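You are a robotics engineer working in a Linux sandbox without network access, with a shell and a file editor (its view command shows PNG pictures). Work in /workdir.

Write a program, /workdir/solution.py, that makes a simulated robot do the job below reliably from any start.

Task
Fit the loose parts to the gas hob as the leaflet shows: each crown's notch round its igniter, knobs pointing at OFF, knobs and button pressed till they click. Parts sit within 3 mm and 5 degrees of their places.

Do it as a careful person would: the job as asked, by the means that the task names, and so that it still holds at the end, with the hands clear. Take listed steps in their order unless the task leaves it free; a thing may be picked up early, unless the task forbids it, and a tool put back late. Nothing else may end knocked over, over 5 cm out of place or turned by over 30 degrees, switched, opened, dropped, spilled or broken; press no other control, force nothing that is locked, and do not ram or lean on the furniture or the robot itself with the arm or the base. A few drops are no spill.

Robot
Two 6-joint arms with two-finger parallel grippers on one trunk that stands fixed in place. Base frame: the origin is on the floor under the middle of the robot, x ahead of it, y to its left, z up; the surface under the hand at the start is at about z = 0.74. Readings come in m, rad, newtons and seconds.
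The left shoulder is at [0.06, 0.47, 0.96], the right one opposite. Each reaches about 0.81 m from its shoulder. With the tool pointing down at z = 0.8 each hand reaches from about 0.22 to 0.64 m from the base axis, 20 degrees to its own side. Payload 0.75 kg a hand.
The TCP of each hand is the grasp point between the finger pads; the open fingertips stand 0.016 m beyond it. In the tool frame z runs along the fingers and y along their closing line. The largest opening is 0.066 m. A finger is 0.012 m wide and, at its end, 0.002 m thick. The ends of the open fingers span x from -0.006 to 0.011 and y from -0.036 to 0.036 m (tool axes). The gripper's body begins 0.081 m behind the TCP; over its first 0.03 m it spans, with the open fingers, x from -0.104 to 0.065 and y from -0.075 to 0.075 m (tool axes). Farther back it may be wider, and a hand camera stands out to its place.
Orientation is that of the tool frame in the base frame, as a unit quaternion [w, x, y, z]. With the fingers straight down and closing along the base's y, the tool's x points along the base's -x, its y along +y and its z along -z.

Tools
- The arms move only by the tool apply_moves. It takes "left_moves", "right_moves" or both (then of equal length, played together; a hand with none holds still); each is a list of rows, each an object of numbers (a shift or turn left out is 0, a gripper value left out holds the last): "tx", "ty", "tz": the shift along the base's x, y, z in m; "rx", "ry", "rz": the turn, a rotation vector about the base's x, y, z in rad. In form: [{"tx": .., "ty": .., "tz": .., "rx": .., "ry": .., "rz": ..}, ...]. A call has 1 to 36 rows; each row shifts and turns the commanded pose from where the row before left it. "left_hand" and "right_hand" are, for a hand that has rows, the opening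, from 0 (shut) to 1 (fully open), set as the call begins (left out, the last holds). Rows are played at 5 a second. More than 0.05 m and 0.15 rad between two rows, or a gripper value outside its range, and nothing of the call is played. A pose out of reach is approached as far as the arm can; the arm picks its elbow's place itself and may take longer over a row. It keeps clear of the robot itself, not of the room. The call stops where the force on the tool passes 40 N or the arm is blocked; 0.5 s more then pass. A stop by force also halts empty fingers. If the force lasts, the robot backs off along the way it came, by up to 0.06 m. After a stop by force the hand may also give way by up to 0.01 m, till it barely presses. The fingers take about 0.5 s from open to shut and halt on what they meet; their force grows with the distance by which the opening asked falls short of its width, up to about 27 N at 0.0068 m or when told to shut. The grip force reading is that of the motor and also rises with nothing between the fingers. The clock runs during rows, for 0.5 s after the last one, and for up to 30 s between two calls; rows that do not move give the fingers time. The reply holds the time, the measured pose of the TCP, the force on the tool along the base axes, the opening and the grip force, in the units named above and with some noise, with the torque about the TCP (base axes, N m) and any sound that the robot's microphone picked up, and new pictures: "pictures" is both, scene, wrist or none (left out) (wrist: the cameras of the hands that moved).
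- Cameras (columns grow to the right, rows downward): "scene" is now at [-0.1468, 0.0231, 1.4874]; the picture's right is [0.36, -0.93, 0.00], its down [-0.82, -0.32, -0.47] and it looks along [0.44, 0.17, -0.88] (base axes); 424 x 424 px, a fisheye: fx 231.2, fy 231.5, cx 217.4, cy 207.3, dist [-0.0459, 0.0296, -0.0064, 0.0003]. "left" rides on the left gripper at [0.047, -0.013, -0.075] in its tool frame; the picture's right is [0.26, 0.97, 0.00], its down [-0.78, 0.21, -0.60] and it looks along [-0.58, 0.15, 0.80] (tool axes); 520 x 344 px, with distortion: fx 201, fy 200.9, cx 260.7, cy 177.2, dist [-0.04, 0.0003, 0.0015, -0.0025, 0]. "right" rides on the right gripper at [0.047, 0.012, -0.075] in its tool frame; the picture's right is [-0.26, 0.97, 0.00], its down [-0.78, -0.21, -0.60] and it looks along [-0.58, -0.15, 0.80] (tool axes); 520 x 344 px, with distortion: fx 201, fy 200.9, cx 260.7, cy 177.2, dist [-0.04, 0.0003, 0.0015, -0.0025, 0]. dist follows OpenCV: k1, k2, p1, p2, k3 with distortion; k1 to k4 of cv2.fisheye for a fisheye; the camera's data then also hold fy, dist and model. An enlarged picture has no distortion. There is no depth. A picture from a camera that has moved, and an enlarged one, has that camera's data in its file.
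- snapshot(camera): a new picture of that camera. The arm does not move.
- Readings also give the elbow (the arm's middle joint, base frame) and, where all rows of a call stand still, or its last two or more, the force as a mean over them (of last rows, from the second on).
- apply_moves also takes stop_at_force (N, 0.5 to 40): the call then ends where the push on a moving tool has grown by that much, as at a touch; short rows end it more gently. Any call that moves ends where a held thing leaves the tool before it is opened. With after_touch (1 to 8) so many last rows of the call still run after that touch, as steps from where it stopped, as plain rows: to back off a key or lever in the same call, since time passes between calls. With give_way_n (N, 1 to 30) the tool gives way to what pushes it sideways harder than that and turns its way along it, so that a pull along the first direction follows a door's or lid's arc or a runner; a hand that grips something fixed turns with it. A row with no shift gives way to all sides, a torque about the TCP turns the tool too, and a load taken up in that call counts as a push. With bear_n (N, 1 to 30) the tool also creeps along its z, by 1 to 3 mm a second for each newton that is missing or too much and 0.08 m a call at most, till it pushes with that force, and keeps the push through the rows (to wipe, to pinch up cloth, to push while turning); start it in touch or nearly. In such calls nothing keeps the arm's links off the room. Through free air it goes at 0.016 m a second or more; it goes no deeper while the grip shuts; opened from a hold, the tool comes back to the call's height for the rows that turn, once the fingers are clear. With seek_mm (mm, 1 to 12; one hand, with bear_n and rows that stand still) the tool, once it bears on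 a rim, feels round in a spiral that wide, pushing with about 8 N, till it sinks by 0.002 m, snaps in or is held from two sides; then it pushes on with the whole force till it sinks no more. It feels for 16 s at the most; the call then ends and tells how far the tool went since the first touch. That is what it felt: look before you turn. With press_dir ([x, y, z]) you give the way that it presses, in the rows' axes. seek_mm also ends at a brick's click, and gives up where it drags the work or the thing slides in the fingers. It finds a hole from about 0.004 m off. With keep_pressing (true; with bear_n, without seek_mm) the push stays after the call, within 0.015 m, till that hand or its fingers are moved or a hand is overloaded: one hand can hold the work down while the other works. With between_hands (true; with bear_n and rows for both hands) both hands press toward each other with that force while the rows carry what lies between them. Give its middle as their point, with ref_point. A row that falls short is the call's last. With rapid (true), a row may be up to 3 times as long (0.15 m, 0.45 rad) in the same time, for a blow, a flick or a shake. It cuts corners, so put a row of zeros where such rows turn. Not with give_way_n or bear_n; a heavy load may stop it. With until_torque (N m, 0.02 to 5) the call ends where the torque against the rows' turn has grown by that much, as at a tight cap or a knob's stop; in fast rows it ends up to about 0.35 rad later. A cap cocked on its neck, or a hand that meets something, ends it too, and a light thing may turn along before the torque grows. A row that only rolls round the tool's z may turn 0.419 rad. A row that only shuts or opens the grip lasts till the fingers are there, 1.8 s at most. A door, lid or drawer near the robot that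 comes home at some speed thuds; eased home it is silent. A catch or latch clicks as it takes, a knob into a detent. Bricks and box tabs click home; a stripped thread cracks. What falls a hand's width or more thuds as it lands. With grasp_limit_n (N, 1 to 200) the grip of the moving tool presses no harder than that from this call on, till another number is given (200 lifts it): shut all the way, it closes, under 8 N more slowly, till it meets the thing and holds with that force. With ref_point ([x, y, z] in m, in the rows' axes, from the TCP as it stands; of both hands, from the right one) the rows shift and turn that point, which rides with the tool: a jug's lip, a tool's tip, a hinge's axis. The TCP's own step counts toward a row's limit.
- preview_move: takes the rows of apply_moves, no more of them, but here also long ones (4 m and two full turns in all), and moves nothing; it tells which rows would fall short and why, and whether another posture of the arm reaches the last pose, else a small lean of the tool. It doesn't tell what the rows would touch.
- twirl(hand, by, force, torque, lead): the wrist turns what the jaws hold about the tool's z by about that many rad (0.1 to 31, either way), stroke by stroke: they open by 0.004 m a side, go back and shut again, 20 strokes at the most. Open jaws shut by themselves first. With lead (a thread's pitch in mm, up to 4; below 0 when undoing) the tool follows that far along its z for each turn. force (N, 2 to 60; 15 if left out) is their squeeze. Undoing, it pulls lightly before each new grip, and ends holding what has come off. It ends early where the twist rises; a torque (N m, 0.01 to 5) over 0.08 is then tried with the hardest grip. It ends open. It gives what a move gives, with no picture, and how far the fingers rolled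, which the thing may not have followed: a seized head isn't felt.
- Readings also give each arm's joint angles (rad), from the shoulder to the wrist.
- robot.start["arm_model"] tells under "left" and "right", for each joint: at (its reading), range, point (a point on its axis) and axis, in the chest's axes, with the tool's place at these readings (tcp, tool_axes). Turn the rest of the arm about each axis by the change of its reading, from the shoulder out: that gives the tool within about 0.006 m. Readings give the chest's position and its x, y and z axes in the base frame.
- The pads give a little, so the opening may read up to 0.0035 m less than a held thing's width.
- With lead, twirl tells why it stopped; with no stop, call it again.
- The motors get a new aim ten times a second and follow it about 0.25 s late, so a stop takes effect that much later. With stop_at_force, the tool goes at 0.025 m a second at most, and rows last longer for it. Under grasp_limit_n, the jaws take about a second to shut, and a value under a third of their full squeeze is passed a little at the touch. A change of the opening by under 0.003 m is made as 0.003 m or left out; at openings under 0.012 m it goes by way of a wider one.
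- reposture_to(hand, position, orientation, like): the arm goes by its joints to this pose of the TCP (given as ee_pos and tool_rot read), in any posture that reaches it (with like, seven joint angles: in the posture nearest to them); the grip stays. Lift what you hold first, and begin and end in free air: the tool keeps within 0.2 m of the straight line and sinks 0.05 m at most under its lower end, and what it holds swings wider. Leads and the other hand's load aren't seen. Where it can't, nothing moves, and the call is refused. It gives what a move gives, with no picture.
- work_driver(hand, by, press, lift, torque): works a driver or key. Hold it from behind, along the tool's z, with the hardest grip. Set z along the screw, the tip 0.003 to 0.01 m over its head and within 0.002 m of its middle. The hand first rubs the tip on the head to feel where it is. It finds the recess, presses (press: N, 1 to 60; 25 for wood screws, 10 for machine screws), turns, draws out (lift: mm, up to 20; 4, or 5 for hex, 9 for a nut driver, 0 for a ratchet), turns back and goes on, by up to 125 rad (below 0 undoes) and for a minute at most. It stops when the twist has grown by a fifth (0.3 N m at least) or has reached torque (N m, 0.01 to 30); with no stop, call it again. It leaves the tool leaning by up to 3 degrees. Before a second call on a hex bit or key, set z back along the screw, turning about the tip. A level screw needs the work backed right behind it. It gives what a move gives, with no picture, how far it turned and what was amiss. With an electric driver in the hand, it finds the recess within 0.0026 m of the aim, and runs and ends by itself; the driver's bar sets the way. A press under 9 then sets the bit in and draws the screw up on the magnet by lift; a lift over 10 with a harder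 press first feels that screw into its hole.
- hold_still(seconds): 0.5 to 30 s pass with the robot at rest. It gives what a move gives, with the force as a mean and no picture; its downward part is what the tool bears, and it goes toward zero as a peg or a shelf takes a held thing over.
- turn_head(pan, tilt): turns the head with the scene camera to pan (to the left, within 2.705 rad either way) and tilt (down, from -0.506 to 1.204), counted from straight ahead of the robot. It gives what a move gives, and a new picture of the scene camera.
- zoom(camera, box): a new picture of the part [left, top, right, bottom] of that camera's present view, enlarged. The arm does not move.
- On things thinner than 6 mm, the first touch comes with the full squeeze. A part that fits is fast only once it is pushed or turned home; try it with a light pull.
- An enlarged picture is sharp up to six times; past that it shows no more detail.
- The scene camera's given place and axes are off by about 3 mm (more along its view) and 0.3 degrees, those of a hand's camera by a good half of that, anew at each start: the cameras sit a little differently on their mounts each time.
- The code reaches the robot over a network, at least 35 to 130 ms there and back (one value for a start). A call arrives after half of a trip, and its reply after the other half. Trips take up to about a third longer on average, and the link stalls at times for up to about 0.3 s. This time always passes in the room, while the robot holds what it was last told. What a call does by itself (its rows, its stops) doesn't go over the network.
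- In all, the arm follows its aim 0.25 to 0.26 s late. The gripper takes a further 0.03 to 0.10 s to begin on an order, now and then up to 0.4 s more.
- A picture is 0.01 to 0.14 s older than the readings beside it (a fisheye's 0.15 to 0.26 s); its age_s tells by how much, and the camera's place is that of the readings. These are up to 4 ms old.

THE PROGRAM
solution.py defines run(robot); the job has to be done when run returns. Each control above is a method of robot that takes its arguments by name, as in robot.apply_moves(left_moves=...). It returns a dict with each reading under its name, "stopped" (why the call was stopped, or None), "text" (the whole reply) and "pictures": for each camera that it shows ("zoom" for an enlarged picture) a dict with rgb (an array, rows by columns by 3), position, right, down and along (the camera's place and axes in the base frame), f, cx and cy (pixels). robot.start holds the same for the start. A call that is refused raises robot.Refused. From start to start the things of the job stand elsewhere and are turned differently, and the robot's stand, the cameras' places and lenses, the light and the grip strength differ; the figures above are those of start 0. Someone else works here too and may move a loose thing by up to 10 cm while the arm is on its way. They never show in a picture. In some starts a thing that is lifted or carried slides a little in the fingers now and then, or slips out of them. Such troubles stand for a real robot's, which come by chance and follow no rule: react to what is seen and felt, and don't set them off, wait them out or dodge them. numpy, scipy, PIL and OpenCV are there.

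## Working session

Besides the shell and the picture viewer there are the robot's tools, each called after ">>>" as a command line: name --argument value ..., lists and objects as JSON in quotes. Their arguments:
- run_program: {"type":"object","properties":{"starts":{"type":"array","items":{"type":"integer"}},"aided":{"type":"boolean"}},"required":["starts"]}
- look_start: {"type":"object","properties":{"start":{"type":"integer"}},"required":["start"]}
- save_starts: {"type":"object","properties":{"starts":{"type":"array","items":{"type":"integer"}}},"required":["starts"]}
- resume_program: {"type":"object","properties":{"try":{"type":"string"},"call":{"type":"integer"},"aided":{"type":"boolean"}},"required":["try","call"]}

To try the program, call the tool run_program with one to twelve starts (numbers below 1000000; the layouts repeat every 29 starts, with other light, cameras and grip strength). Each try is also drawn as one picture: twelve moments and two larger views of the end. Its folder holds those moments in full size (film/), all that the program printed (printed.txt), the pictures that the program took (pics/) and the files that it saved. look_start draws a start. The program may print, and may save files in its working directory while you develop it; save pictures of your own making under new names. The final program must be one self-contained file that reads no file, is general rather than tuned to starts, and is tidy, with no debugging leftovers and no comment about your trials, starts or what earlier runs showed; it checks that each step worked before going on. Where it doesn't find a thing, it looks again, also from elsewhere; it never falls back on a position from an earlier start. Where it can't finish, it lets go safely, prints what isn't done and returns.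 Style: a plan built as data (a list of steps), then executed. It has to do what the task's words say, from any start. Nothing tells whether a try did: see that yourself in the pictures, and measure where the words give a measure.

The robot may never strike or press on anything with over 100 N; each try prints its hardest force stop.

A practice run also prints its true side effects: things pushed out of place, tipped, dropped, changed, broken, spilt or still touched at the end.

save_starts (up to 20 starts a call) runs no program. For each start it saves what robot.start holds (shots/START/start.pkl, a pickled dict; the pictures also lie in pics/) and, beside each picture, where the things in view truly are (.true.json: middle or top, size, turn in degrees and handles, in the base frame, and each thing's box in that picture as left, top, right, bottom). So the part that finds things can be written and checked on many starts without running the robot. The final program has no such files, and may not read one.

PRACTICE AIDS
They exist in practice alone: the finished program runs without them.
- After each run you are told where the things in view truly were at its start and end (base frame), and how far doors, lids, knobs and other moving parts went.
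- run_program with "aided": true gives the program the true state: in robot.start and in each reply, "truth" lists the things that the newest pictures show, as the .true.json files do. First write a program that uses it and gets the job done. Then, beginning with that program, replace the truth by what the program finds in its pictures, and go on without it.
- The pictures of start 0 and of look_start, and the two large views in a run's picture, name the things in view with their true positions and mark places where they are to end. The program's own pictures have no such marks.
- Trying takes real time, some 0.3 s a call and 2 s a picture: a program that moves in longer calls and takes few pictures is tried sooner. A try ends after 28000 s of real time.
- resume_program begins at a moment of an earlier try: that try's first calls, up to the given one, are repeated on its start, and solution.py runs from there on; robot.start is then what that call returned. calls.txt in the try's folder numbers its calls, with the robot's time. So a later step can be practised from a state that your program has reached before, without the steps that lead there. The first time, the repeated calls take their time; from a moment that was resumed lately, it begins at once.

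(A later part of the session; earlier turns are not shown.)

```bash
cd /workdir && cat src/f_hob.py src/g_parts.py; cat dev/hook.py
```

```text
# ---------------------------------------------------------------- the hob
# Its frame lies in the middle of the plate's top, with x toward the back.

TABLE = 0.74
HOB_HEIGHT = 45.5 * MM
HOB_HALF = np.array([184.6, 239.6]) * MM
BASE_HEIGHT = 7.4 * MM
SOCKET_SPAN = 49.5 * MM


@dataclass(frozen=True, eq=False)
class Burner:
    name: str
    size: str
    centre: np.ndarray
    outer: float
    bore: float
    igniter: float


BURNERS = [
    Burner("front", "small", mm(-88, 60, 0), *mm(32.6, 13.8, 26)),
    Burner("rear left", "medium", mm(88, 145, 0), *mm(39.5, 20.7, 33)),
    Burner("rear right", "medium", mm(88, -135, 0), *mm(39.5, 20.7, 33)),
]
SPINDLES = {"right": mm(-138, -195, 0), "middle": mm(-138, -140, 0), "left": mm(-138, -85, 0)}
SPARK_STEM = mm(-55, -195, 0)


def hob_shape():
    shape = Shape()
    for burner in BURNERS:
        centre = burner.centre
        shape.circle(centre + mm(0, 0, 6.9), burner.outer, ANY, 0.5, facing=FAR)
        shape.circle(centre + mm(0, 0, 5.4), burner.bore, DARK, facing=NEAR, step=2 * MM)
        shape.circle(centre + mm(0, 0, -0.7), burner.bore + 0.2 * MM, DARK, step=2 * MM)
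        shape.ring(centre, BASE_HEIGHT, burner.outer, burner.bore)
        shape.ring(centre + [-burner.igniter, 0, BASE_HEIGHT], *mm(16, 3))
        for side in itertools.product((1, -1), (1, -1), (0,)):
            socket = centre + SOCKET_SPAN * np.array(side)
            shape.circle(socket + mm(0, 0, 3.2), 9.3 * MM, DARK, facing=FAR)
            shape.circle(socket, 9.15 * MM, DARK, facing=NEAR)
    for centre in [*SPINDLES.values(), SPARK_STEM]:
        shape.circle(centre + mm(0, 0, 2.2), 10.8 * MM, DARK, facing=FAR, step=2 * MM)
        shape.circle(centre, 10.95 * MM, DARK, facing=NEAR, step=2 * MM)
        shape.ring(centre, *mm(20, 4))
    for centre in SPINDLES.values():
        shape.circle(centre + mm(24, 0, 0), 2 * MM, DARK, 0.5)
    corners = np.c_[HOB_HALF * [[1, 1], [-1, 1], [-1, -1], [1, -1]], np.full(4, -1.8 * MM)]
    for start, end in zip(corners, np.roll(corners, -1, axis=0)):
        outward = unit(np.cross(end - start, UP))
        shape.line(start, end, outward, ANY, 0.5, facing=-outward, step=8 * MM)
    return shape


def hob_posts():
    """What stands up from the plate: x, y, radius and height."""
    posts = [np.r_[centre[:2], mm(4, 15)] for centre in [*SPINDLES.values(), SPARK_STEM]]
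    for burner in BURNERS:
        posts.append(np.r_[burner.centre[:2], burner.outer, BASE_HEIGHT])
        posts.append(np.r_[burner.centre[:2] - [burner.igniter, 0], mm(4, 25)])
    return posts


HOB_SHAPE = hob_shape()


# -------------------------------------------------------------- the parts
# A part's frame lies in the middle of its foot; x points to its notch, its pointer or one of its bars.

TRACKED = 0.42            # how well a picture has to match a part that is expected there


class Kind:
    """What is known of a kind of part. Lengths are given in mm."""

    period = 0.0          # the turn after which it looks the same; 0 for a round part
    clear_mark = 0.4      # how clearly its mark has to show to be trusted
    least_mark = 1.0      # and how much of it
    clicks = False

    def __init__(self, name, radius, height, level, width, hold):
        self.name = name
        self.radius, self.height, self.level, self.width, self.hold = mm(radius, height, level, width, hold)
        self.approach, self.release = np.minimum(self.width + mm(20, 12), WIDEST)
        # The outline is the same all round. The mark tells the turn; gaps are edges that the mark leaves out.
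        self.outline, self.mark, self.gaps, self.trim = Shape(), Shape(), Shape(), Shape()
        self.blocks = [drum(radius, 0, height)]
        self.posts = [np.r_[0, 0, self.radius, self.height]]

    @cached_property
    def shape(self):
        shape = Shape()
        for edges in (self.outline, self.mark, self.trim):
            shape.include(edges, np.eye(4))
        return shape

    @cached_property
    def grasps(self):
        """Tool poses in the part's frame, by their turn about the part and by their tilt."""
        tools = [pose(hold - rotation @ PAD, rotation) for hold, rotation in self.holds()]
        return np.array([[pose(rotation=about_z(yaw)) @ tool for tool in tools] for yaw in self.turns()])

    def holds(self):
        return [(self.hold * UP, tool_rotation(0, tilt)) for tilt in TILTS]

    def turns(self):
        return np.arange(24) * 15 * DEG

    def stands_out(self, picture, place):
        """The colour of the part's top less that of what lies round it."""
        colours = []
        for radius in (0.6 * self.radius / MM, 1.2 * self.radius / MM + 4):
            pixels = picture.pixels(carry(place, drum(radius, self.height / MM, self.height / MM)))
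            seen = picture.sample(pixels[None])[0][picture.shows(pixels)]
            colours.append(np.median(seen, axis=0) if len(seen) else np.zeros(3))
        return colours[0] - colours[1]

    def is_there(self, picture, fit):
        """Whether a fit shows such a part where one is expected."""
        return fit.matched > TRACKED

    def looks_right(self, picture, fit, marked):
        """Whether a fit at a place where nothing was known shows such a part."""
        return fit.matched > 0.5 and marked


class Crown(Kind):
    period = 2 * np.pi
    NOTCH = 11.1 * DEG

    def __init__(self, size, body):
        super().__init__(f"{size} crown", body + 7.5, 23, 22.5, 2 * body, 21.5)
        for radius, z, weight, facing in [(body - 1, 23, 1, (0, 0)), (body - 0.3, 22.4, 0.5, (1, 0.3)),
                                          (body - 11.1, 23, 1, (0, 0)), (body - 12.3, 21.7, 0.5, (-1, 0.3)),
                                          (body + 7.5, 9.1, 1, (0, 0)), (body + 7.5, 7.1, 0.3, (1, -0.3))]:
            self.outline.circle(mm(0, 0, z), radius * MM, ANY, weight, facing, step=2 * MM)
        self.outline.ring(mm(0, 0, 7), *mm(15, body - 0.5, body - 12.5))
        self.gaps.circle(mm(0, 0, 9.1), self.radius, ANY, 0.3, arc=(-0.7 * self.NOTCH, 0.7 * self.NOTCH))
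        port, wall = Shape(), (1, 0, -0.3)
        for side, z in ((1, 21.9), (-1, 17.1)):
            axes = about_z(side * self.NOTCH)
            self.mark.line(axes @ mm(body + 1, 0, 11.5), axes @ mm(body + 6.5, 0, 9.4), -side * axes[:, 1], step=0.7 * MM)
            port.line(mm(body, 0.9 * side, 17.6), mm(body, 0.9 * side, 21.4), [0, side, 0], DARK, 0.5, wall)
            port.line(mm(body, -0.6, z), mm(body, 0.6, z), side * UP, DARK, 0.2, wall)
        for angle in np.arange(24) * 15 * DEG:
            self.trim.include(port, pose(rotation=about_z(angle)))
        self.blocks = [drum(body + 7.5, 7, 9), drum(body, 7, 23), drum(body - 9, 0, 7)]
        self.posts = [mm(0, 0, body + 7.5, 10), mm(0, 0, body, 23)]

    def looks_right(self, picture, fit, marked):
        return fit.matched > 0.55


class Cap(Kind):
    def __init__(self, size, radius):
        super().__init__(f"{size} cap", radius, 12, 10, 2 * radius, 10.5)
        self.outline.circle(mm(0, 0, 12), self.radius - 3 * MM, ANY, 0.6, step=2 * MM)
        self.outline.circle(mm(0, 0, 10), self.radius, facing=(1, 1.2), step=2 * MM)
        self.outline.circle(mm(0, 0, 6), self.radius, ANY, 0.5, NEAR, step=2 * MM)
        self.blocks = [drum(radius, 6, 12), drum(radius - 15, 0, 6)]

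    def looks_right(self, picture, fit, marked):
        brighter, warmer, _ = self.stands_out(picture, fit.place)
        return fit.matched > 0.5 and (brighter < -0.3 or (brighter < 0 and warmer < -0.1))


class Support(Kind):
    period = np.pi / 2
    least_mark = 0.25

    def __init__(self):
        super().__init__("pan support", 74.5, 46, 13, 6, 43.5)
        for radius, shade, top, bottom in ((71.5, DARK, FAR, NEAR), (65.7, LIGHT, NEAR, FAR)):
            self.outline.circle(mm(0, 0, 16.1), radius * MM, shade, facing=top)
            self.outline.circle(mm(0, 0, 9.4), radius * MM, shade, facing=bottom)
        bar = Shape()
        for start, end, outward in [((24, 2.7), (68, 2.7), (0, 1, 0)), ((24, -2.7), (68, -2.7), (0, -1, 0)),
                                    ((22, -1.5), (22, 1.5), (-1, 0, 0))]:
            bar.line(mm(*start, 45.5), mm(*end, 45.5), outward, DARK, facing=-np.array(outward), step=2 * MM)
            bar.line(mm(*start, 37.3), mm(*end, 37.3), outward, DARK, facing=outward, step=2 * MM)
        self.blocks, self.posts = [], []
        for angle in self.turns():
            place = pose(rotation=about_z(angle))
            self.mark.include(bar, place)
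            self.blocks += [carry(place, box((22, 74), (-3, 3), (37, 46))), carry(place, box((63, 74), (-4, 4), (0, 46)))]
            self.posts += [np.r_[about_z(angle)[:2, 0] * r, mm(4, 46)] for r in mm(*range(25, 75, 5))]
        for angle in np.arange(16) * np.pi / 8:
            self.blocks.append(box((64.5, 71.5), (-14, 14), (9, 16)) @ about_z(angle).T)
        self.posts += [np.r_[about_z(angle)[:2, 0] * 68.5 * MM, mm(4, 16)] for angle in np.arange(72) * 5 * DEG]

    def holds(self):
        return [([along, 0, self.hold], tool_rotation(yaw, tilt))
                for along in mm(30, 54) for yaw in (0, np.pi) for tilt in TILTS]

    def turns(self):
        return np.arange(4) * np.pi / 2


class Knob(Kind):
    period = 2 * np.pi
    clear_mark = 0.7
    clicks = True

    def __init__(self):
        super().__init__("knob", 18, 24, 22.9, 36, 12)
        for radius, z, weight, facing in [(15, 24, 0.7, (0, 0)), (16.5, 22.9, 1, (1, 1)),
                                          (18, 12.6, 0.4, (1, 0.15)), (18, 0, 0.7, NEAR)]:
            self.outline.circle(mm(0, 0, z), radius * MM, ANY, weight, facing, step=1.5 * MM)
        for side in (1, -1):
            self.mark.line(mm(4.5, side * 1.63, 24.5), mm(13.5, side * 1.63, 24.5), [0, side, 0], LIGHT, step=0.7 * MM)
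        self.mark.line(mm(2.9, -1, 24.5), mm(2.9, 1, 24.5), [-1, 0, 0], LIGHT)
        self.blocks = [np.vstack([drum(18, 0, 13), drum(16.5, 24, 24)])]


class Button(Kind):
    clicks = True

    def __init__(self):
        super().__init__("spark button", 9, 16, 15, 18, 12)
        for radius, z, weight, facing in [(8, 16, 0.7, (0, 0)), (9, 14.9, 1, (1, 1)), (9, 0, 1, NEAR)]:
            self.outline.circle(mm(0, 0, z), radius * MM, ANY, weight, facing, step=MM)

    def is_there(self, picture, fit):
        return fit.matched > TRACKED and self.stands_out(picture, fit.place)[2] > 0.035

    def looks_right(self, picture, fit, marked):
        return fit.matched > 0.3 and self.stands_out(picture, fit.place)[2] > 0.12


CROWNS = {"small": Crown("small", 22), "medium": Crown("medium", 29)}
CAPS = {"small": Cap("small", 24), "medium": Cap("medium", 31)}
SUPPORT, KNOB, BUTTON = Support(), Knob(), Button()
CAP_RISE = 15 * MM        # from a crown's foot to that of its cap


@dataclass(eq=False)
class Part:
    kind: Kind
    place: np.ndarray
    turn_known: bool
    step: object = None       # the step that it is meant for

    @property
    def top(self):
        return carry(self.place, self.kind.height * UP)

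    @property
    def surroundings(self):
        return carry(self.place, drum(self.kind.radius / MM + 12, 0, self.kind.height / MM))


def marked_turn(picture, kind, place):
    """The part at this place in the camera's frame, turned to where its mark shows best; and how clearly."""
    eye = inverse(place)[:3, 3]
    marks = np.vstack([kind.mark.rows, kind.gaps.rows])
    weights = np.r_[kind.mark.rows[:, 13], -kind.gaps.rows[:, 13]]
    yaws = np.arange(-kind.period / 2, kind.period / 2, 1.5 * DEG)
    turns = turn(yaws[:, None] * UP).transpose(0, 2, 1)
    points, outward, facing = (marks[:, k:k + 3] @ turns for k in (0, 6, 9))
    inner, outer = (picture.pixels(carry(place, points + step * outward)) for step in mm(-1.3, 1.3))
    seen = (picture.shows(inner) & picture.shows(outer) & (np.sum(facing * (eye - points), axis=-1) >= 0)
            & ~kind.outline.hides(points.reshape(-1, 3), eye, 1.0 * MM).reshape(points.shape[:2]))
    clear = np.tanh(contrast(picture.sample(outer) - picture.sample(inner), marks[:, 12]) / 0.2)
    scores = (clear * seen) @ weights / np.maximum(seen @ (1.0 * (weights > 0)), kind.least_mark * np.sum(weights > 0))
    best = np.argmax(ndimage.uniform_filter1d(scores, 3, mode="wrap"))
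    return turned(place, yaws[best]), scores[best]


def fit_part(picture, kind, expected, covariance, keep=0, turn_known=False):
    """A part's fit, and whether it bears out the turn; if it doesn't, the part keeps the expected one."""
    fit = fit_shape([picture], kind.shape if turn_known else kind.outline, expected, covariance, keep)
    if not kind.period:
        return fit, True
    place, mark = marked_turn(picture, kind, fit.place)
    if mark < kind.clear_mark:
        return fit, False
    expected = turned(expected, heading(inverse(expected) @ place))
    fits = [refine([picture], kind.shape, turned(place, angle), expected, covariance, (5, 3, 2, 1.5))
            for angle in (0, -2.5 * DEG, 2.5 * DEG)]
    return max(fits, key=lambda fit: fit.count), True


def fit_under_cap(picture, kind, seat, cap_kind, cap):
    """The fit of a crown of which only the flange shows; its seat and its cap are given in the camera's frame."""
    picture.cover(cap_kind.blocks, cap)
    expected = pose(cap[:3, 3] - CAP_RISE * seat[:3, 2], seat[:3, :3])
    axes = both_axes(seat[:3, :3])
    covariance = axes @ spread(1.1 * MM, 0.5 * DEG, 8 * DEG, 1.5 * MM) @ axes.T
    place = fit_shape([picture], kind.outline, expected, covariance, 8).place
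    place = turned(place, -heading(inverse(expected) @ place))
    fits = [refine([picture], kind.shape, turned(place, angle), expected, covariance, (4, 3, 2, 1.5))
            for angle in np.arange(-7.5, 8, 1.5) * DEG]
    return max(fits, key=lambda fit: fit.count)


def spot(picture, kind, centre, reach, doubt, keep=0):
    """What looks like a part of this kind round centre, at its level: (how well it matches, the part)."""
    sightings = []
    for score, place in search(picture, kind.outline, kind.level, centre, reach, [0.0], max(1.2 * MM, kind.radius / 35))[:8]:
        expected, covariance = picture.expect(place, doubt)
        whole = len(kind.outline.seen_from(inverse(expected)[:3, 3]))
        if score > 0.3 and len(visible_edges(picture, kind.outline, expected)) > 0.6 * whole:
            fit, marked = fit_part(picture, kind, expected, covariance, keep)
            if kind.looks_right(picture, fit, marked):
                sightings.append((fit.matched, Part(kind, picture.camera @ fit.place, not kind.period)))
    return sightings



# ---- debug hooks (never part of the final program)
import pickle, time, functools, traceback
np.set_printoptions(precision=4, suppress=True, linewidth=200)
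_log = open('log.txt', 'w'); _st = dict(n=0, calls=0, pic=0, t0=time.time(), job=None, depth=0, truth=[], thob=None)
def LOG(*a): print('%4d' % _st['calls'], ' ' * _st['depth'], *a, file=_log, flush=True)
def md(g): return '[' + ' '.join('%.1f' % v for v in np.asarray(g) * [1e3, 1e3, 1e3, 57.3, 57.3, 57.3][:len(g)]) + ']'
def _dump(p):
    d = {k: v for k, v in p.__dict__.items() if k not in ('rgb', '_blurred', 'hidden')}; d['hidden'] = np.packbits(p.hidden); return d
def _wrap(owner, name, after=None, before=None):
    f = getattr(owner, name) if not isinstance(owner, dict) else owner.get(name)
    if f is None: return
    def g(*a, **k):
        pre = before(*a, **k) if before else None
        _st['depth'] += 1
        try: r = f(*a, **k)
        except Trouble:
            _st['insettle'] = _st['inpart'] = _st['inspot'] = False; raise
        finally: _st['depth'] -= 1
        if after: after(r, pre, *a, **k)
        return r
    if isinstance(owner, dict): owner[name] = g
    else: setattr(owner, name, g)
def _note_truth(r):
    t = r.get('truth')
    if t is None: return
    if isinstance(t, dict): t = t.get('things', [x for v in t.values() if isinstance(v, list) for x in v])
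    _st['truth'] = t
    for x in t:
        if x['name'] == 'gas hob' and _st['thob'] is None: _st['thob'] = np.array(x['centre'])
def _call(r, pre, self, name, **k):
    _st['calls'] += 1
    if _st['calls'] > _st.get('limit', 1500): raise RuntimeError('call limit')
    if r.get('stopped'): LOG('STOPPED', name, r['stopped'])
    for line in r.get('text', '').split('\n'):
        if any(w in line.lower() for w in ('heard', 'short')): LOG('TEXT', line[:220])
    if name in ('zoom', 'snapshot', 'turn_head'): _note_truth(r)
_wrap(Link, 'call', _call)
_TN = {'small crown': ('small burner crown', -90), 'medium crown': ('medium burner crown', -90), 'small cap': ('small burner cap', 0), 'medium cap': ('medium burner cap', 0), 'pan support': ('pan support', 45), 'knob': ('hob knob', 90), 'spark button': ('spark button cap', 0)}
def _vs(job, part):
    """believed middle (hob frame, z absolute) and its error against the truth"""
    rel = inverse(job.room.hob) @ part.place; mid = carry(rel, part.kind.height / 2 * UP); mid[2] += job.room.hob[2, 3]
    s = 'at %s yaw %.1f tilt %.1f' % (md(mid), heading(rel) / DEG, lean(rel) / DEG)
    name, off = _TN[part.kind.name]
    T = [t for t in _st['truth'] if t['name'] == name]
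    if not T or _st['thob'] is None: return s
    P = [np.array(t['centre']) - _st['thob'] * [1, 1, 0] for t in T]; k = np.argmin(norm(np.array(P) - mid)); t = T[k]
    dy = wrap(heading(rel) - (t['yaw'] + off) * DEG, part.kind.period) / DEG if part.kind.period else 0
    return s + ' TRUE %s yaw %.0f tilt %.0f ERR %s %.1f' % (md(P[k]), wrap((t['yaw'] + off) * DEG) / DEG, t['tilt'], md(mid - P[k]), dy)
def _pic(r, pre, self, camera, box=None):
    r.number = _st['calls']; r.name = camera if box is None else 'zoom'
_wrap(Link, 'picture', _pic)
_fits = open('fits.pkl', 'wb')
def _sname(shape):
    if shape is HOB_SHAPE: return 'hob'
    for k in KINDS:
        if shape is k.shape or shape is k.outline: return k.name
    return 'other'
def _rec(pics, shape, fit, e, c, note=''):
    if not hasattr(pics[0], 'number'): return
    pickle.dump(dict(pics=[_dump(p) for p in pics], shape=_sname(shape), rows=shape.rows if _sname(shape) == 'other' else None, solids=shape.solids, place=fit.place, e=e, c=c, matched=fit.matched, count=fit.count, note=note, call=_st['calls'], truth=_st['truth']), _fits); _fits.flush()
    R = np.kron(np.eye(2), pics[0].camera[:3, :3])
    LOG('fit', pics[0].number, _sname(shape), 'm%.2f n%.0f' % (fit.matched, fit.count), md(R @ gap(e, fit.place)), note)
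def _fs(r, pre, pics, shape, e, c, *a, **k):
    if not _st.get('inpart'): _rec(pics, shape, r, e, c)
_wrap(globals(), 'fit_shape', _fs)
_wrap(globals(), 'fit_under_cap', lambda r, pre, pic, kind, *a: _rec([pic], kind.shape, r, r.place, np.eye(6), 'capped'))
_wrap(globals(), 'marked_turn', lambda r, *a: _st.update(mark=r[1]))
def _fp0(*a, **k): _st['inpart'] = True; _st['mark'] = 0
def _fp(r, pre, pic, kind, e, c, *a, **k):
    _st['inpart'] = False
    if not _st.get('inspot') or kind.looks_right(pic, *r): _rec([pic], kind.shape, r[0], e, c, 'mark %.2f' % _st['mark'] + ' spot' * bool(_st.get('inspot')))
_wrap(globals(), 'fit_part', _fp, _fp0)
_wrap(globals(), 'spot', lambda *a, **k: _st.update(inspot=False), lambda *a, **k: _st.update(inspot=True))
def _mv(r, pre, self, tool, *a, **k):
    LOG('settle' if isinstance(r, bool) else 'line', r if isinstance(r, bool) else '', md(gap(tool, self.tool)), 'F', self.force.round(0), 'n', _st['calls'] - pre) if (isinstance(r, bool) or not _st.get('insettle')) else None
    if isinstance(r, bool): _st['insettle'] = False
def _se0(*a, **k): _st['insettle'] = True; return _st['calls']
_wrap(Arm, 'settle', _mv, _se0); _wrap(Arm, 'line', _mv, lambda *a, **k: _st['calls'])
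_wrap(Arm, 'grip', lambda r, pre, self, o, **k: LOG('grip %.1f -> %.1f' % (o * 1e3, self.opening * 1e3), md(gap(pre, self.tool))), lambda self, *a, **k: self.tool)
_wrap(Arm, 'push', lambda r, pre, self, p, f: LOG('push', f, md(gap(pre, self.tool)), self.force.round(0)), lambda self, *a, **k: self.tool)
_wrap(Arm, 'feel_for_hole', lambda r, pre, self, *a: LOG('SEEK', md(gap(pre, self.tool)), self.force.round(0)), lambda self, *a, **k: self.tool)
def _rel(job, p): return md(np.r_[(inverse(job.room.hob) @ p)[:3, 3], turn_of(p[:3, :3])])
_wrap(Job, 'cross', lambda r, pre, self, arm, goal, *a, **k: LOG('cross', arm.name, goal[:3, 3].round(3), 'miss', md(gap(goal, arm.tool))))
def _leg(self, leg, *a):
    t = leg.part.place @ leg.grasp
    LOG('LEG', leg.arm.name, leg.part.kind.name, 'from', _rel(self, leg.part.place), 'to', _rel(self, leg.goal), 'final' if leg.final else 'relay', 'cost %.1f tilt %.0f' % (leg.cost, np.arccos(min(1, -t[2, 2])) / DEG), 'q', leg.arm.joints_for(t)[0].round(2))
_wrap(Job, 'approach', None, _leg)
_wrap(Job, 'do', lambda r, pre, self, step: LOG('END', step.name, step in self.done, '%.0fs' % (time.time() - _st['t0'])), lambda self, step: LOG('STEP', step.name))
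def _prep(r, pre, self):
    LOG('HOB', self.room.hob[:3, 3], '%.2f' % (heading(self.room.hob) / DEG), _st['thob'], 'leaflet', _rel(self, self.room.leaflet), [(a.errors[:9].round(3), round(a.mount_matched, 2)) for a in self.arms])
    for p in self.room.parts: LOG('part', p.kind.name, _rel(self, p.place), p.turn_known)
_wrap(Job, 'survey', _prep, lambda self: _note_truth(self.link.robot.start))
def _in0(*a, **k): _st['insettle'] = True
def _steer(r, pre, self, point, target, **k):
    _st['insettle'] = False
    LOG('steer', md(carry(self.tool, point) - target), 'dz %.1f' % (1e3 * (target[2] - pre)), 'F', self.force.round(0))
_wrap(Arm, 'steer', _steer, lambda self, point, *a, **k: (_in0(), carry(self.tool, point)[2])[1])
_wrap(Job, 'measure', lambda r, pre, self, arm, part, *a, **k: LOG('MEASURE', part.kind.name, r, part.turn_known, _vs(self, part)))
_wrap(Job, 'measure_held', lambda r, pre, self: LOG('HELD', self.held.part.kind.name, 'slid', md(gap(pre, self.held.grip)), _vs(self, self.held.part)), lambda self: self.held.grip)
_wrap(Job, 'insert', lambda r, pre, self, step, goal: LOG('INSERTED', step.name, r, md(gap(goal, self.held.part.place))))
_wrap(Job, 'remedy', lambda r, pre, self, step, part: LOG('CHECK', step.name, ('ok' if not r else 'press' if r == self.press_home else 'REMEDY'), md(np.r_[step.offset(self.room, part)[0], step.offset(self.room, part)[1:]]), _vs(self, part).partition('TRUE')[2]))
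for _n in ('twist', 'press_home', 'put_aside', 'find', 'uncover'): _wrap(Job, _n, None, lambda *a, _n=_n, **k: LOG('ACT', _n))
_wrap(Job, 'adopt', lambda r, pre, self, s, **k: LOG('ADOPT', len(s), 'sightings ->', [(p.kind.name, _rel(self, p.place)) for p in self.room.parts if p not in pre] if not k else len(self.room.parts)), lambda self, *a, **k: list(self.room.parts))
_Tr = Trouble.__init__
def _tr(self, *a): _Tr(self, *a); LOG('TROUBLE', *a)
Trouble.__init__ = _tr
_run = run
def run(robot):
    try: _run(robot)
    except Exception: LOG('CRASH', traceback.format_exc()); raise
    LOG('FINISHED %.0fs' % (time.time() - _st['t0']), 'clock', robot.hold_still(seconds=0.5)['clock'])
```

>>> run_program --starts '[12,14,15,16,18,19,20,21]' --aided true

```text
start 12: the program ran to its end; ended at 1212 s after 879 calls; force stops 0; side effects: none; picture: runs/018_start12/film.png
truly, at the start (base frame, m): medium burner crown middle [0.593, 0.088, 0.751], turned 134.0 degrees; medium burner cap middle [0.517, -0.207, 0.746], turned -65.0 degrees; pan support middle [0.322, 0.787, 0.763], turned -79.0 degrees; medium burner crown middle [0.29, 0.062, 0.751], turned -170.0 degrees; medium burner cap middle [0.566, -0.035, 0.746], turned 135.0 degrees; pan support middle [0.545, 0.788, 0.763], turned -78.0 degrees; small burner crown middle [0.426, 0.036, 0.751], turned 137.0 degrees; small burner cap middle [0.286, -0.034, 0.746], turned -107.0 degrees; pan support middle [0.489, 0.985, 0.763], turned 154.0 degrees; hob knob middle [0.379, -0.068, 0.752], turned -8.0 degrees; hob knob middle [0.32, -0.143, 0.752], turned -12.0 degrees; hob knob middle [0.483, -0.06, 0.752], turned 74.0 degrees; spark button cap middle [0.39, -0.14, 0.748], turned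 -60.0 degrees; gas hob middle [0.44, 0.4, 0.773], turned -90.0 degrees
truly, at the end (base frame, m): medium burner crown middle [0.529, 0.264, 0.798], turned -90.0 degrees; medium burner cap middle [0.527, 0.545, 0.81], turned 70.0 degrees; pan support middle [0.353, 0.459, 0.809], turned -180.0 degrees; medium burner crown middle [0.528, 0.545, 0.798], turned -90.0 degrees; medium burner cap middle [0.528, 0.265, 0.81], turned -166.0 degrees; pan support middle [0.528, 0.546, 0.809], turned -90.0 degrees; small burner crown middle [0.352, 0.46, 0.798], turned -91.0 degrees; small burner cap middle [0.352, 0.459, 0.81], turned -153.0 degrees; pan support middle [0.529, 0.265, 0.809], turned 180.0 degrees; hob knob middle [0.302, 0.205, 0.801], turned -90.0 degrees; hob knob middle [0.302, 0.26, 0.801], turned -91.0 degrees; hob knob middle [0.302, 0.315, 0.801], turned -89.0 degrees; spark button cap middle [0.385, 0.205, 0.797], turned -59.0 degrees; gas hob middle [0.44, 0.4, 0.773], turned -90.0 degrees

start 14: the program ran to its end; ended at 1218 s after 906 calls; force stops 0; side effects: none; picture: runs/018_start14/film.png
truly, at the start (base frame, m): medium burner crown middle [0.586, -0.029, 0.751], turned -94.0 degrees; medium burner cap middle [0.385, -0.114, 0.746], turned -87.0 degrees; pan support middle [0.359, 0.735, 0.763], turned 95.0 degrees; medium burner crown middle [0.288, -0.02, 0.751], turned -116.0 degrees; medium burner cap middle [0.689, -0.219, 0.746], turned -20.0 degrees; pan support middle [0.583, 0.654, 0.763], turned 76.0 degrees; small burner crown middle [0.486, -0.068, 0.751], turned -60.0 degrees; small burner cap middle [0.588, -0.297, 0.746], turned -174.0 degrees; pan support middle [0.555, 0.872, 0.763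], turned -86.0 degrees; hob knob middle [0.288, -0.137, 0.752], turned 11.0 degrees; hob knob middle [0.434, -0.325, 0.752], turned 107.0 degrees; hob knob middle [0.416, -0.227, 0.752], turned -64.0 degrees; spark button cap middle [0.334, -0.285, 0.748], turned -128.0 degrees; gas hob middle [0.44, 0.3, 0.773], turned -90.0 degrees
truly, at the end (base frame, m): medium burner crown middle [0.529, 0.164, 0.798], turned -90.0 degrees; medium burner cap middle [0.527, 0.446, 0.81], turned 2.0 degrees; pan support middle [0.351, 0.361, 0.809], turned 0.0 degrees; medium burner crown middle [0.527, 0.445, 0.798], turned -90.0 degrees; medium burner cap middle [0.53, 0.164, 0.81], turned 130.0 degrees; pan support middle [0.528, 0.444, 0.809], turned 0.0 degrees; small burner crown middle [0.351, 0.36, 0.798], turned -90.0 degrees; small burner cap middle [0.351, 0.36, 0.81], turned -89.0 degrees; pan support middle [0.528, 0.166, 0.809], turned -180.0 degrees; hob knob middle [0.302, 0.16, 0.801], turned -89.0 degrees; hob knob middle [0.302, 0.215, 0.801], turned -90.0 degrees; hob knob middle [0.302, 0.105, 0.801], turned -90.0 degrees; spark button cap middle [0.385, 0.105, 0.797], turned 157.0 degrees; gas hob middle [0.44, 0.3, 0.773], turned -90.0 degrees

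start 15: the program ran to its end; ended at 1408 s after 968 calls; force stops 1, the hardest at 40 N; side effects: none; picture: runs/018_start15/film.png
truly, at the start (base frame, m): medium burner crown middle [0.567, -0.052, 0.751], turned -105.0 degrees; medium burner cap middle [0.473, -0.186, 0.746], turned -91.0 degrees; pan support middle [0.401, 0.627, 0.763], turned -90.0 degrees; medium burner crown middle [0.336, -0.087, 0.751], turned 65.0 degrees; medium burner cap middle [0.674, -0.147, 0.746], turned 180.0 degrees; pan support middle [0.615, 0.604, 0.763], turned -84.0 degrees; small burner crown middle [0.448, -0.084, 0.751], turned -130.0 degrees; small burner cap middle [0.565, -0.161, 0.746], turned -86.0 degrees; pan support middle [0.633, 0.816, 0.763], turned 4.0 degrees; hob knob middle [0.322, -0.184, 0.752], turned -151.0 degrees; hob knob middle [0.345, -0.262, 0.752], turned -165.0 degrees; hob knob middle [0.629, -0.262, 0.752], turned -108.0 degrees; spark button cap middle [0.461, -0.343, 0.748], turned 8.0 degrees; gas hob middle [0.49, 0.25, 0.773], turned -90.0 degrees
truly, at the end (base frame, m): medium burner crown middle [0.578, 0.114, 0.798], turned -90.0 degrees; medium burner cap middle [0.577, 0.394, 0.81], turned -63.0 degrees; pan support middle [0.401, 0.309, 0.809], turned -180.0 degrees; medium burner crown middle [0.577, 0.395, 0.798], turned -90.0 degrees; medium burner cap middle [0.579, 0.114, 0.81], turned 163.0 degrees; pan support middle [0.577, 0.394, 0.809], turned -180.0 degrees; small burner crown middle [0.401, 0.31, 0.798], turned -90.0 degrees; small burner cap middle [0.401, 0.31, 0.81], turned 18.0 degrees; pan support middle [0.579, 0.115, 0.809], turned -90.0 degrees; hob knob middle [0.352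, 0.055, 0.801], turned -88.0 degrees; hob knob middle [0.352, 0.11, 0.801], turned -89.0 degrees; hob knob middle [0.352, 0.165, 0.801], turned -89.0 degrees; spark button cap middle [0.435, 0.055, 0.797], turned 86.0 degrees; gas hob middle [0.49, 0.25, 0.773], turned -90.0 degrees

start 16: the program ran to its end; ended at 1180 s after 852 calls; force stops 0; side effects: none; picture: runs/018_start16/film.png
truly, at the start (base frame, m): medium burner crown middle [0.562, 0.047, 0.751], turned 17.0 degrees; medium burner cap middle [0.412, -0.084, 0.746], turned -100.0 degrees; pan support middle [0.322, 0.691, 0.763], turned -84.0 degrees; medium burner crown middle [0.288, 0.012, 0.751], turned -177.0 degrees; medium burner cap middle [0.542, -0.155, 0.746], turned 172.0 degrees; pan support middle [0.601, 0.74, 0.763], turned -161.0 degrees; small burner crown middle [0.507, -0.053, 0.751], turned 91.0 degrees; small burner cap middle [0.415, 0.022, 0.746], turned 150.0 degrees; pan support middle [0.467, 0.941, 0.763], turned -80.0 degrees; hob knob middle [0.281, -0.107, 0.752], turned -10.0 degrees; hob knob middle [0.376, -0.162, 0.752], turned -81.0 degrees; hob knob middle [0.519, -0.242, 0.752], turned 178.0 degrees; spark button cap middle [0.31, -0.231, 0.748], turned 157.0 degrees; gas hob middle [0.44, 0.35, 0.773], turned -90.0 degrees; gas hob leaflet middle [0.778, 0.236, 0.873], turned -92.0 degrees
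truly, at the end (base frame, m): medium burner crown middle [0.527, 0.215, 0.798], turned -89.0 degrees; medium burner cap middle [0.527, 0.494, 0.81], turned 49.0 degrees; pan support middle [0.351, 0.411, 0.809], turned -180.0 degrees; medium burner crown middle [0.527, 0.495, 0.798], turned -90.0 degrees; medium burner cap middle [0.526, 0.216, 0.81], turned -36.0 degrees; pan support middle [0.527, 0.496, 0.809], turned 180.0 degrees; small burner crown middle [0.352, 0.41, 0.798], turned -90.0 degrees; small burner cap middle [0.351, 0.41, 0.81], turned -27.0 degrees; pan support middle [0.528, 0.216, 0.809], turned 180.0 degrees; hob knob middle [0.302, 0.155, 0.801], turned -91.0 degrees; hob knob middle [0.302, 0.21, 0.801], turned -89.0 degrees; hob knob middle [0.302, 0.265, 0.801], turned -89.0 degrees; spark button cap middle [0.385, 0.155, 0.797], turned 65.0 degrees; gas hob middle [0.44, 0.35, 0.773], turned -90.0 degrees

start 18: the program ran to its end; ended at 1199 s after 867 calls; force stops 0; side effects: none; picture: runs/018_start18/film.png
truly, at the start (base frame, m): medium burner crown middle [0.628, 0.075, 0.751], turned 89.0 degrees; medium burner cap middle [0.301, -0.051, 0.746], turned -108.0 degrees; pan support middle [0.308, 0.856, 0.763], turned 166.0 degrees; medium burner crown middle [0.3, 0.06, 0.751], turned 4.0 degrees; medium burner cap middle [0.509, -0.199, 0.746], turned 37.0 degrees; pan support middle [0.572, 0.783, 0.763], turned 101.0 degrees; small burner crown middle [0.473, 0.065, 0.751], turned 128.0 degrees; small burner cap middle [0.497, -0.05, 0.746], turned -39.0 degrees; pan support middle [0.511, 0.979, 0.763], turned 8.0 degrees; hob knob middle [0.382, -0.018, 0.752], turned -12.0 degrees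; hob knob middle [0.301, -0.127, 0.752], turned -98.0 degrees; hob knob middle [0.346, -0.194, 0.752], turned -117.0 degrees; spark button cap middle [0.624, -0.182, 0.748], turned -149.0 degrees; gas hob middle [0.44, 0.4, 0.773], turned -90.0 degrees
truly, at the end (base frame, m): medium burner crown middle [0.528, 0.265, 0.798], turned -90.0 degrees; medium burner cap middle [0.529, 0.545, 0.81], turned -37.0 degrees; pan support middle [0.351, 0.46, 0.809], turned 90.0 degrees; medium burner crown middle [0.529, 0.545, 0.798], turned -90.0 degrees; medium burner cap middle [0.527, 0.265, 0.81], turned 93.0 degrees; pan support middle [0.528, 0.546, 0.809], turned 90.0 degrees; small burner crown middle [0.352, 0.46, 0.798], turned -89.0 degrees; small burner cap middle [0.352, 0.46, 0.81], turned 51.0 degrees; pan support middle [0.528, 0.265, 0.809], turned 0.0 degrees; hob knob middle [0.302, 0.205, 0.801], turned -90.0 degrees; hob knob middle [0.302, 0.26, 0.801], turned -89.0 degrees; hob knob middle [0.302, 0.315, 0.801], turned -90.0 degrees; spark button cap middle [0.385, 0.205, 0.797], turned -75.0 degrees; gas hob middle [0.44, 0.4, 0.773], turned -90.0 degrees

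start 19: the program ran to its end; ended at 1249 s after 927 calls; force stops 0; side effects: none; picture: runs/018_start19/film.png
truly, at the start (base frame, m): medium burner crown middle [0.514, -0.036, 0.751], turned 92.0 degrees; medium burner cap middle [0.302, -0.206, 0.746], turned -97.0 degrees; pan support middle [0.296, 0.799, 0.763], turned -70.0 degrees; medium burner crown middle [0.323, -0.022, 0.751], turned -80.0 degrees; medium burner cap middle [0.498, -0.142, 0.746], turned 30.0 degrees; pan support middle [0.551, 0.656, 0.763], turned 145.0 degrees; small burner crown middle [0.43, -0.013, 0.751], turned -85.0 degrees; small burner cap middle [0.554, -0.306, 0.746], turned 27.0 degrees; pan support middle [0.546, 0.852, 0.763], turned 3.0 degrees; hob knob middle [0.326, -0.286, 0.752], turned -73.0 degrees; hob knob middle [0.379, -0.121, 0.752], turned -172.0 degrees; hob knob middle [0.407, -0.215, 0.752], turned -91.0 degrees; spark button cap middle [0.617, -0.047, 0.748], turned 118.0 degrees; gas hob middle [0.44, 0.3, 0.773], turned -90.0 degrees
truly, at the end (base frame, m): medium burner crown middle [0.527, 0.165, 0.798], turned -90.0 degrees; medium burner cap middle [0.528, 0.444, 0.81], turned -68.0 degrees; pan support middle [0.353, 0.359, 0.809], turned -180.0 degrees; medium burner crown middle [0.527, 0.445, 0.798], turned -90.0 degrees; medium burner cap middle [0.526, 0.165, 0.81], turned 59.0 degrees; pan support middle [0.527, 0.444, 0.809], turned 90.0 degrees; small burner crown middle [0.352, 0.359, 0.798], turned -89.0 degrees; small burner cap middle [0.351, 0.36, 0.81], turned 147.0 degrees; pan support middle [0.528, 0.164, 0.809], turned -90.0 degrees; hob knob middle [0.302, 0.215, 0.801], turned -91.0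 degrees; hob knob middle [0.302, 0.105, 0.801], turned -88.0 degrees; hob knob middle [0.302, 0.16, 0.801], turned -90.0 degrees; spark button cap middle [0.385, 0.105, 0.797], turned 167.0 degrees; gas hob middle [0.44, 0.3, 0.773], turned -90.0 degrees

start 20: the program ran to its end; ended at 1393 s after 934 calls; force stops 1, the hardest at 40 N; side effects: none; picture: runs/018_start20/film.png
truly, at the start (base frame, m): medium burner crown middle [0.577, -0.052, 0.751], turned 159.0 degrees; medium burner cap middle [0.521, -0.17, 0.746], turned 57.0 degrees; pan support middle [0.412, 0.632, 0.763], turned -83.0 degrees; medium burner crown middle [0.365, -0.075, 0.751], turned -153.0 degrees; medium burner cap middle [0.591, -0.33, 0.746], turned 171.0 degrees; pan support middle [0.646, 0.61, 0.763], turned 72.0 degrees; small burner crown middle [0.465, -0.04, 0.751], turned -97.0 degrees; small burner cap middle [0.406, -0.201, 0.746], turned -14.0 degrees; pan support middle [0.522, 0.828, 0.763], turned -27.0 degrees; hob knob middle [0.333, -0.165, 0.752], turned -145.0 degrees; hob knob middle [0.305, -0.23, 0.752], turned 86.0 degrees; hob knob middle [0.493, -0.297, 0.752], turned -31.0 degrees; spark button cap middle [0.662, -0.228, 0.748], turned 128.0 degrees; gas hob middle [0.49, 0.25, 0.773], turned -90.0 degrees
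truly, at the end (base frame, m): medium burner crown middle [0.577, 0.115, 0.798], turned -91.0 degrees; medium burner cap middle [0.577, 0.115, 0.81], turned 87.0 degrees; pan support middle [0.401, 0.31, 0.809], turned -180.0 degrees; medium burner cap middle [0.576, 0.394, 0.81], turned -129.0 degrees; pan support middle [0.578, 0.114, 0.809], turned 0.0 degrees; small burner crown middle [0.401, 0.31, 0.798], turned -90.0 degrees; small burner cap middle [0.401, 0.31, 0.81], turned 46.0 degrees; pan support middle [0.578, 0.394, 0.809], turned -90.0 degrees; hob knob middle [0.352, 0.11, 0.801], turned -90.0 degrees; hob knob middle [0.352, 0.165, 0.801], turned -89.0 degrees; hob knob middle [0.352, 0.055, 0.801], turned -89.0 degrees; spark button cap middle [0.435, 0.055, 0.797], turned 172.0 degrees; gas hob middle [0.49, 0.25, 0.773], turned -90.0 degrees

start 21: the program ran to its end; ended at 1486 s after 1024 calls; force stops 3, the hardest at 40 N; side effects: none; picture: runs/018_start21/film.png
truly, at the start (base frame, m): medium burner crown middle [0.565, 0.032, 0.751], turned -97.0 degrees; medium burner cap middle [0.36, -0.07, 0.746], turned -93.0 degrees; pan support middle [0.401, 0.708, 0.763], turned -95.0 degrees; medium burner crown middle [0.31, 0.03, 0.751], turned -140.0 degrees; medium burner cap middle [0.678, -0.142, 0.746], turned 154.0 degrees; pan support middle [0.581, 0.7, 0.763], turned -84.0 degrees; small burner crown middle [0.47, -0.016, 0.751], turned -91.0 degrees; small burner cap middle [0.478, -0.107, 0.746], turned -107.0 degrees; pan support middle [0.608, 0.911, 0.763], turned -40.0 degrees; hob knob middle [0.278, -0.167, 0.752], turned -122.0 degrees; hob knob middle [0.371, -0.276, 0.752], turned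 47.0 degrees; hob knob middle [0.382, -0.182, 0.752], turned -173.0 degrees; spark button cap middle [0.432, -0.162, 0.748], turned -6.0 degrees; gas hob middle [0.44, 0.35, 0.773], turned -90.0 degrees
truly, at the end (base frame, m): medium burner crown middle [0.528, 0.214, 0.798], turned -91.0 degrees; medium burner cap middle [0.528, 0.495, 0.81], turned -34.0 degrees; pan support middle [0.351, 0.409, 0.809], turned 180.0 degrees; medium burner crown middle [0.527, 0.495, 0.798], turned -90.0 degrees; medium burner cap middle [0.528, 0.215, 0.81], turned -87.0 degrees; pan support middle [0.528, 0.495, 0.809], turned 180.0 degrees; small burner crown middle [0.352, 0.409, 0.798], turned -90.0 degrees; small burner cap middle [0.352, 0.409, 0.81], turned -31.0 degrees; pan support middle [0.528, 0.214, 0.809], turned -90.0 degrees; hob knob middle [0.302, 0.21, 0.801], turned -89.0 degrees; hob knob middle [0.302, 0.265, 0.801], turned -90.0 degrees; hob knob middle [0.302, 0.155, 0.801], turned -89.0 degrees; spark button cap middle [0.385, 0.155, 0.797], turned 56.0 degrees; gas hob middle [0.44, 0.35, 0.773], turned -90.0 degrees
```

```bash
cd /workdir && cp -r src src_bak3 && cat runs/018_start*/printed.txt | head -20; for s in 12 14 15 16 18 19 20 21; do echo "== $s"; grep -E "TROUBLE|STOPPED|REMEDY|ACT (twist|uncover|put_aside|find)|INSERTED .* False|SEEK|FINISHED|CRASH" runs/018_start$s/log.txt | cut -c1-170; done
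```

```text
== 12
  32   ACT find
  79    TROUBLE the medium crown isn't where it was
  79   ACT find
 111     STOPPED apply_moves stopped in row 3 (left hand): it sank and bears again, or is held from two sides; the commanded pose is now the measured one
 111    SEEK [-2.5 0.5 -6.4 -0.1 0.8 0.0] [-8. -1. -0.]
 187   CHECK front crown REMEDY [1.1 0.5 0.9 0.1 -6.0]  [-88.0 59.0 798.0] yaw 174 tilt 0 ERR [-1.1 0.5 2.5] 0.0
 190   CHECK front crown REMEDY [0.2 0.1 0.6 0.2 -6.2]  [-88.0 59.0 798.0] yaw 174 tilt 0 ERR [-0.1 0.9 2.2] -0.2
 190   ACT twist
 878  FINISHED 1441s clock 1211.5
== 14
  32   ACT find
 214    TROUBLE the small cap isn't where it was
 214   ACT find
 572     STOPPED apply_moves stopped in row 3 (right hand): it sank and bears again, or is held from two sides; the commanded pose is now the measured one
 572    SEEK [0.1 0.8 -9.4 -0.5 0.2 0.0] [-3. -5.  1.]
 905  FINISHED 1496s clock 1218.0
== 15
  32   ACT find
 794   CHECK left knob REMEDY [0.3 0.0 0.0 0.2 4.8]  [-138.0 -85.0 802.0] yaw 5 tilt 0 ERR [0.3 0.0 -1.2] -0.2
 797   CHECK left knob REMEDY [-0.5 -0.4 -0.6 0.4 4.5]  [-138.0 -85.0 802.0] yaw 5 tilt 0 ERR [-0.5 -0.3 -1.8] -0.5
 797   ACT twist
 923     STOPPED apply_moves stopped in row 2 (left hand): the force on the tool passed its limit at 40 N (the readings are from after the stop); the commanded pose is no
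 967  FINISHED 1569s clock 1408.1
== 16
  32   ACT find
  50    STOPPED apply_moves stopped in row 1 (right hand): the held thing left the tool; the commanded pose is now the measured one
  50    TROUBLE the part slipped out of the fingers
  51   TROUBLE the small crown isn't where it was
  51   ACT find
 322    TROUBLE the medium cap isn't where it was
 322   ACT find
 851  FINISHED 1361s clock 1179.9
== 18
  32   ACT find
  99     STOPPED apply_moves stopped in row 3 (left hand): it sank and bears again, or is held from two sides; the commanded pose is now the measured one
  99    SEEK [0.5 0.0 -6.4 -0.1 -0.6 0.0] [-6. -1. -2.]
 866  FINISHED 1445s clock 1198.8
== 19
  32   ACT find
  81   CHECK front crown REMEDY [0.6 0.5 0.8 0.1 4.8]  [-88.0 59.0 798.0] yaw -175 tilt 0 ERR [-0.6 0.5 2.4] -0.2
  84   CHECK front crown REMEDY [0.1 0.4 0.6 0.2 4.7]  [-88.0 59.0 798.0] yaw -175 tilt 0 ERR [-0.1 0.7 2.2] -0.3
  84   ACT twist
 438    TROUBLE the pan support isn't where it was
 438   ACT find
 691   CHECK middle knob REMEDY [0.5 0.1 -0.2 0.3 -8.0]  [-138.0 -140.0 802.0] yaw -8 tilt 0 ERR [0.5 0.1 -1.4] 0.0
 694   CHECK middle knob REMEDY [0.1 -0.1 -0.7 0.6 -7.9]  [-138.0 -140.0 802.0] yaw -8 tilt 0 ERR [-0.0 -0.2 -1.9] 0.1
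 694   ACT twist
 926  FINISHED 1474s clock 1249.0
== 20
  32   ACT find
 144   TROUBLE the medium crown isn't where it was
 144   ACT find
 668   CHECK middle knob REMEDY [0.4 0.0 -0.3 0.3 -2.3]  [-138.0 -140.0 802.0] yaw -2 tilt 0 ERR [0.3 -0.0 -1.5] -0.3
 671   CHECK middle knob REMEDY [-0.0 -0.2 -0.6 0.2 -2.5]  [-138.0 -140.0 802.0] yaw -2 tilt 0 ERR [-0.1 -0.2 -1.8] -0.5
 671   ACT twist
 781   CHECK left knob REMEDY [0.2 0.6 -0.1 0.2 5.1]  [-138.0 -85.0 802.0] yaw 5 tilt 0 ERR [0.2 0.6 -1.3] 0.1
 784   CHECK left knob REMEDY [-0.2 0.3 -0.5 0.2 5.0]  [-138.0 -85.0 802.0] yaw 5 tilt 0 ERR [-0.2 0.3 -1.7] -0.0
 784   ACT twist
 889     STOPPED apply_moves stopped in row 4 (left hand): the force on the tool passed its limit at 40 N (the readings are from after the stop); the commanded pose is no
 933  FINISHED 1574s clock 1392.9
== 21
  32   ACT find
 125    TROUBLE the small crown isn't where it was
 125   ACT find
 394   CHECK rear right crown REMEDY [1.4 -0.6 -0.7 0.2 -3.3]  [87.0 -134.0 798.0] yaw 177 tilt 0 ERR [-0.4 -0.4 0.9] -0.3
 397   CHECK rear right crown REMEDY [1.2 -0.6 -0.3 0.2 -3.2]  [87.0 -134.0 798.0] yaw 177 tilt 0 ERR [-0.2 -0.4 1.3] -0.2
 397   ACT twist
 576    STOPPED apply_moves stopped in row 13 (left hand): the force on the tool passed its limit at 40 N (the readings are from after the stop); the commanded pose is no
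 577    STOPPED apply_moves stopped in row 6 (left hand): the force on the tool passed its limit at 40 N (the readings are from after the stop); the commanded pose is now
 578    STOPPED apply_moves stopped in row 8 (left hand): the force on the tool passed its limit at 40 N (the readings are from after the stop); the commanded pose is now
 578    TROUBLE the left arm was stopped in row 8 (left hand): the force on the tool passed its limit at 40 N (the readings are from after the stop); the commanded pose i
 579   ACT put_aside
 986   CHECK rear left crown REMEDY [0.8 0.3 -0.6 0.1 5.1]  [87.0 145.0 798.0] yaw -180 tilt 0 ERR [0.2 -0.2 1.0] 5.1
1023  FINISHED 1622s clock 1485.9
```

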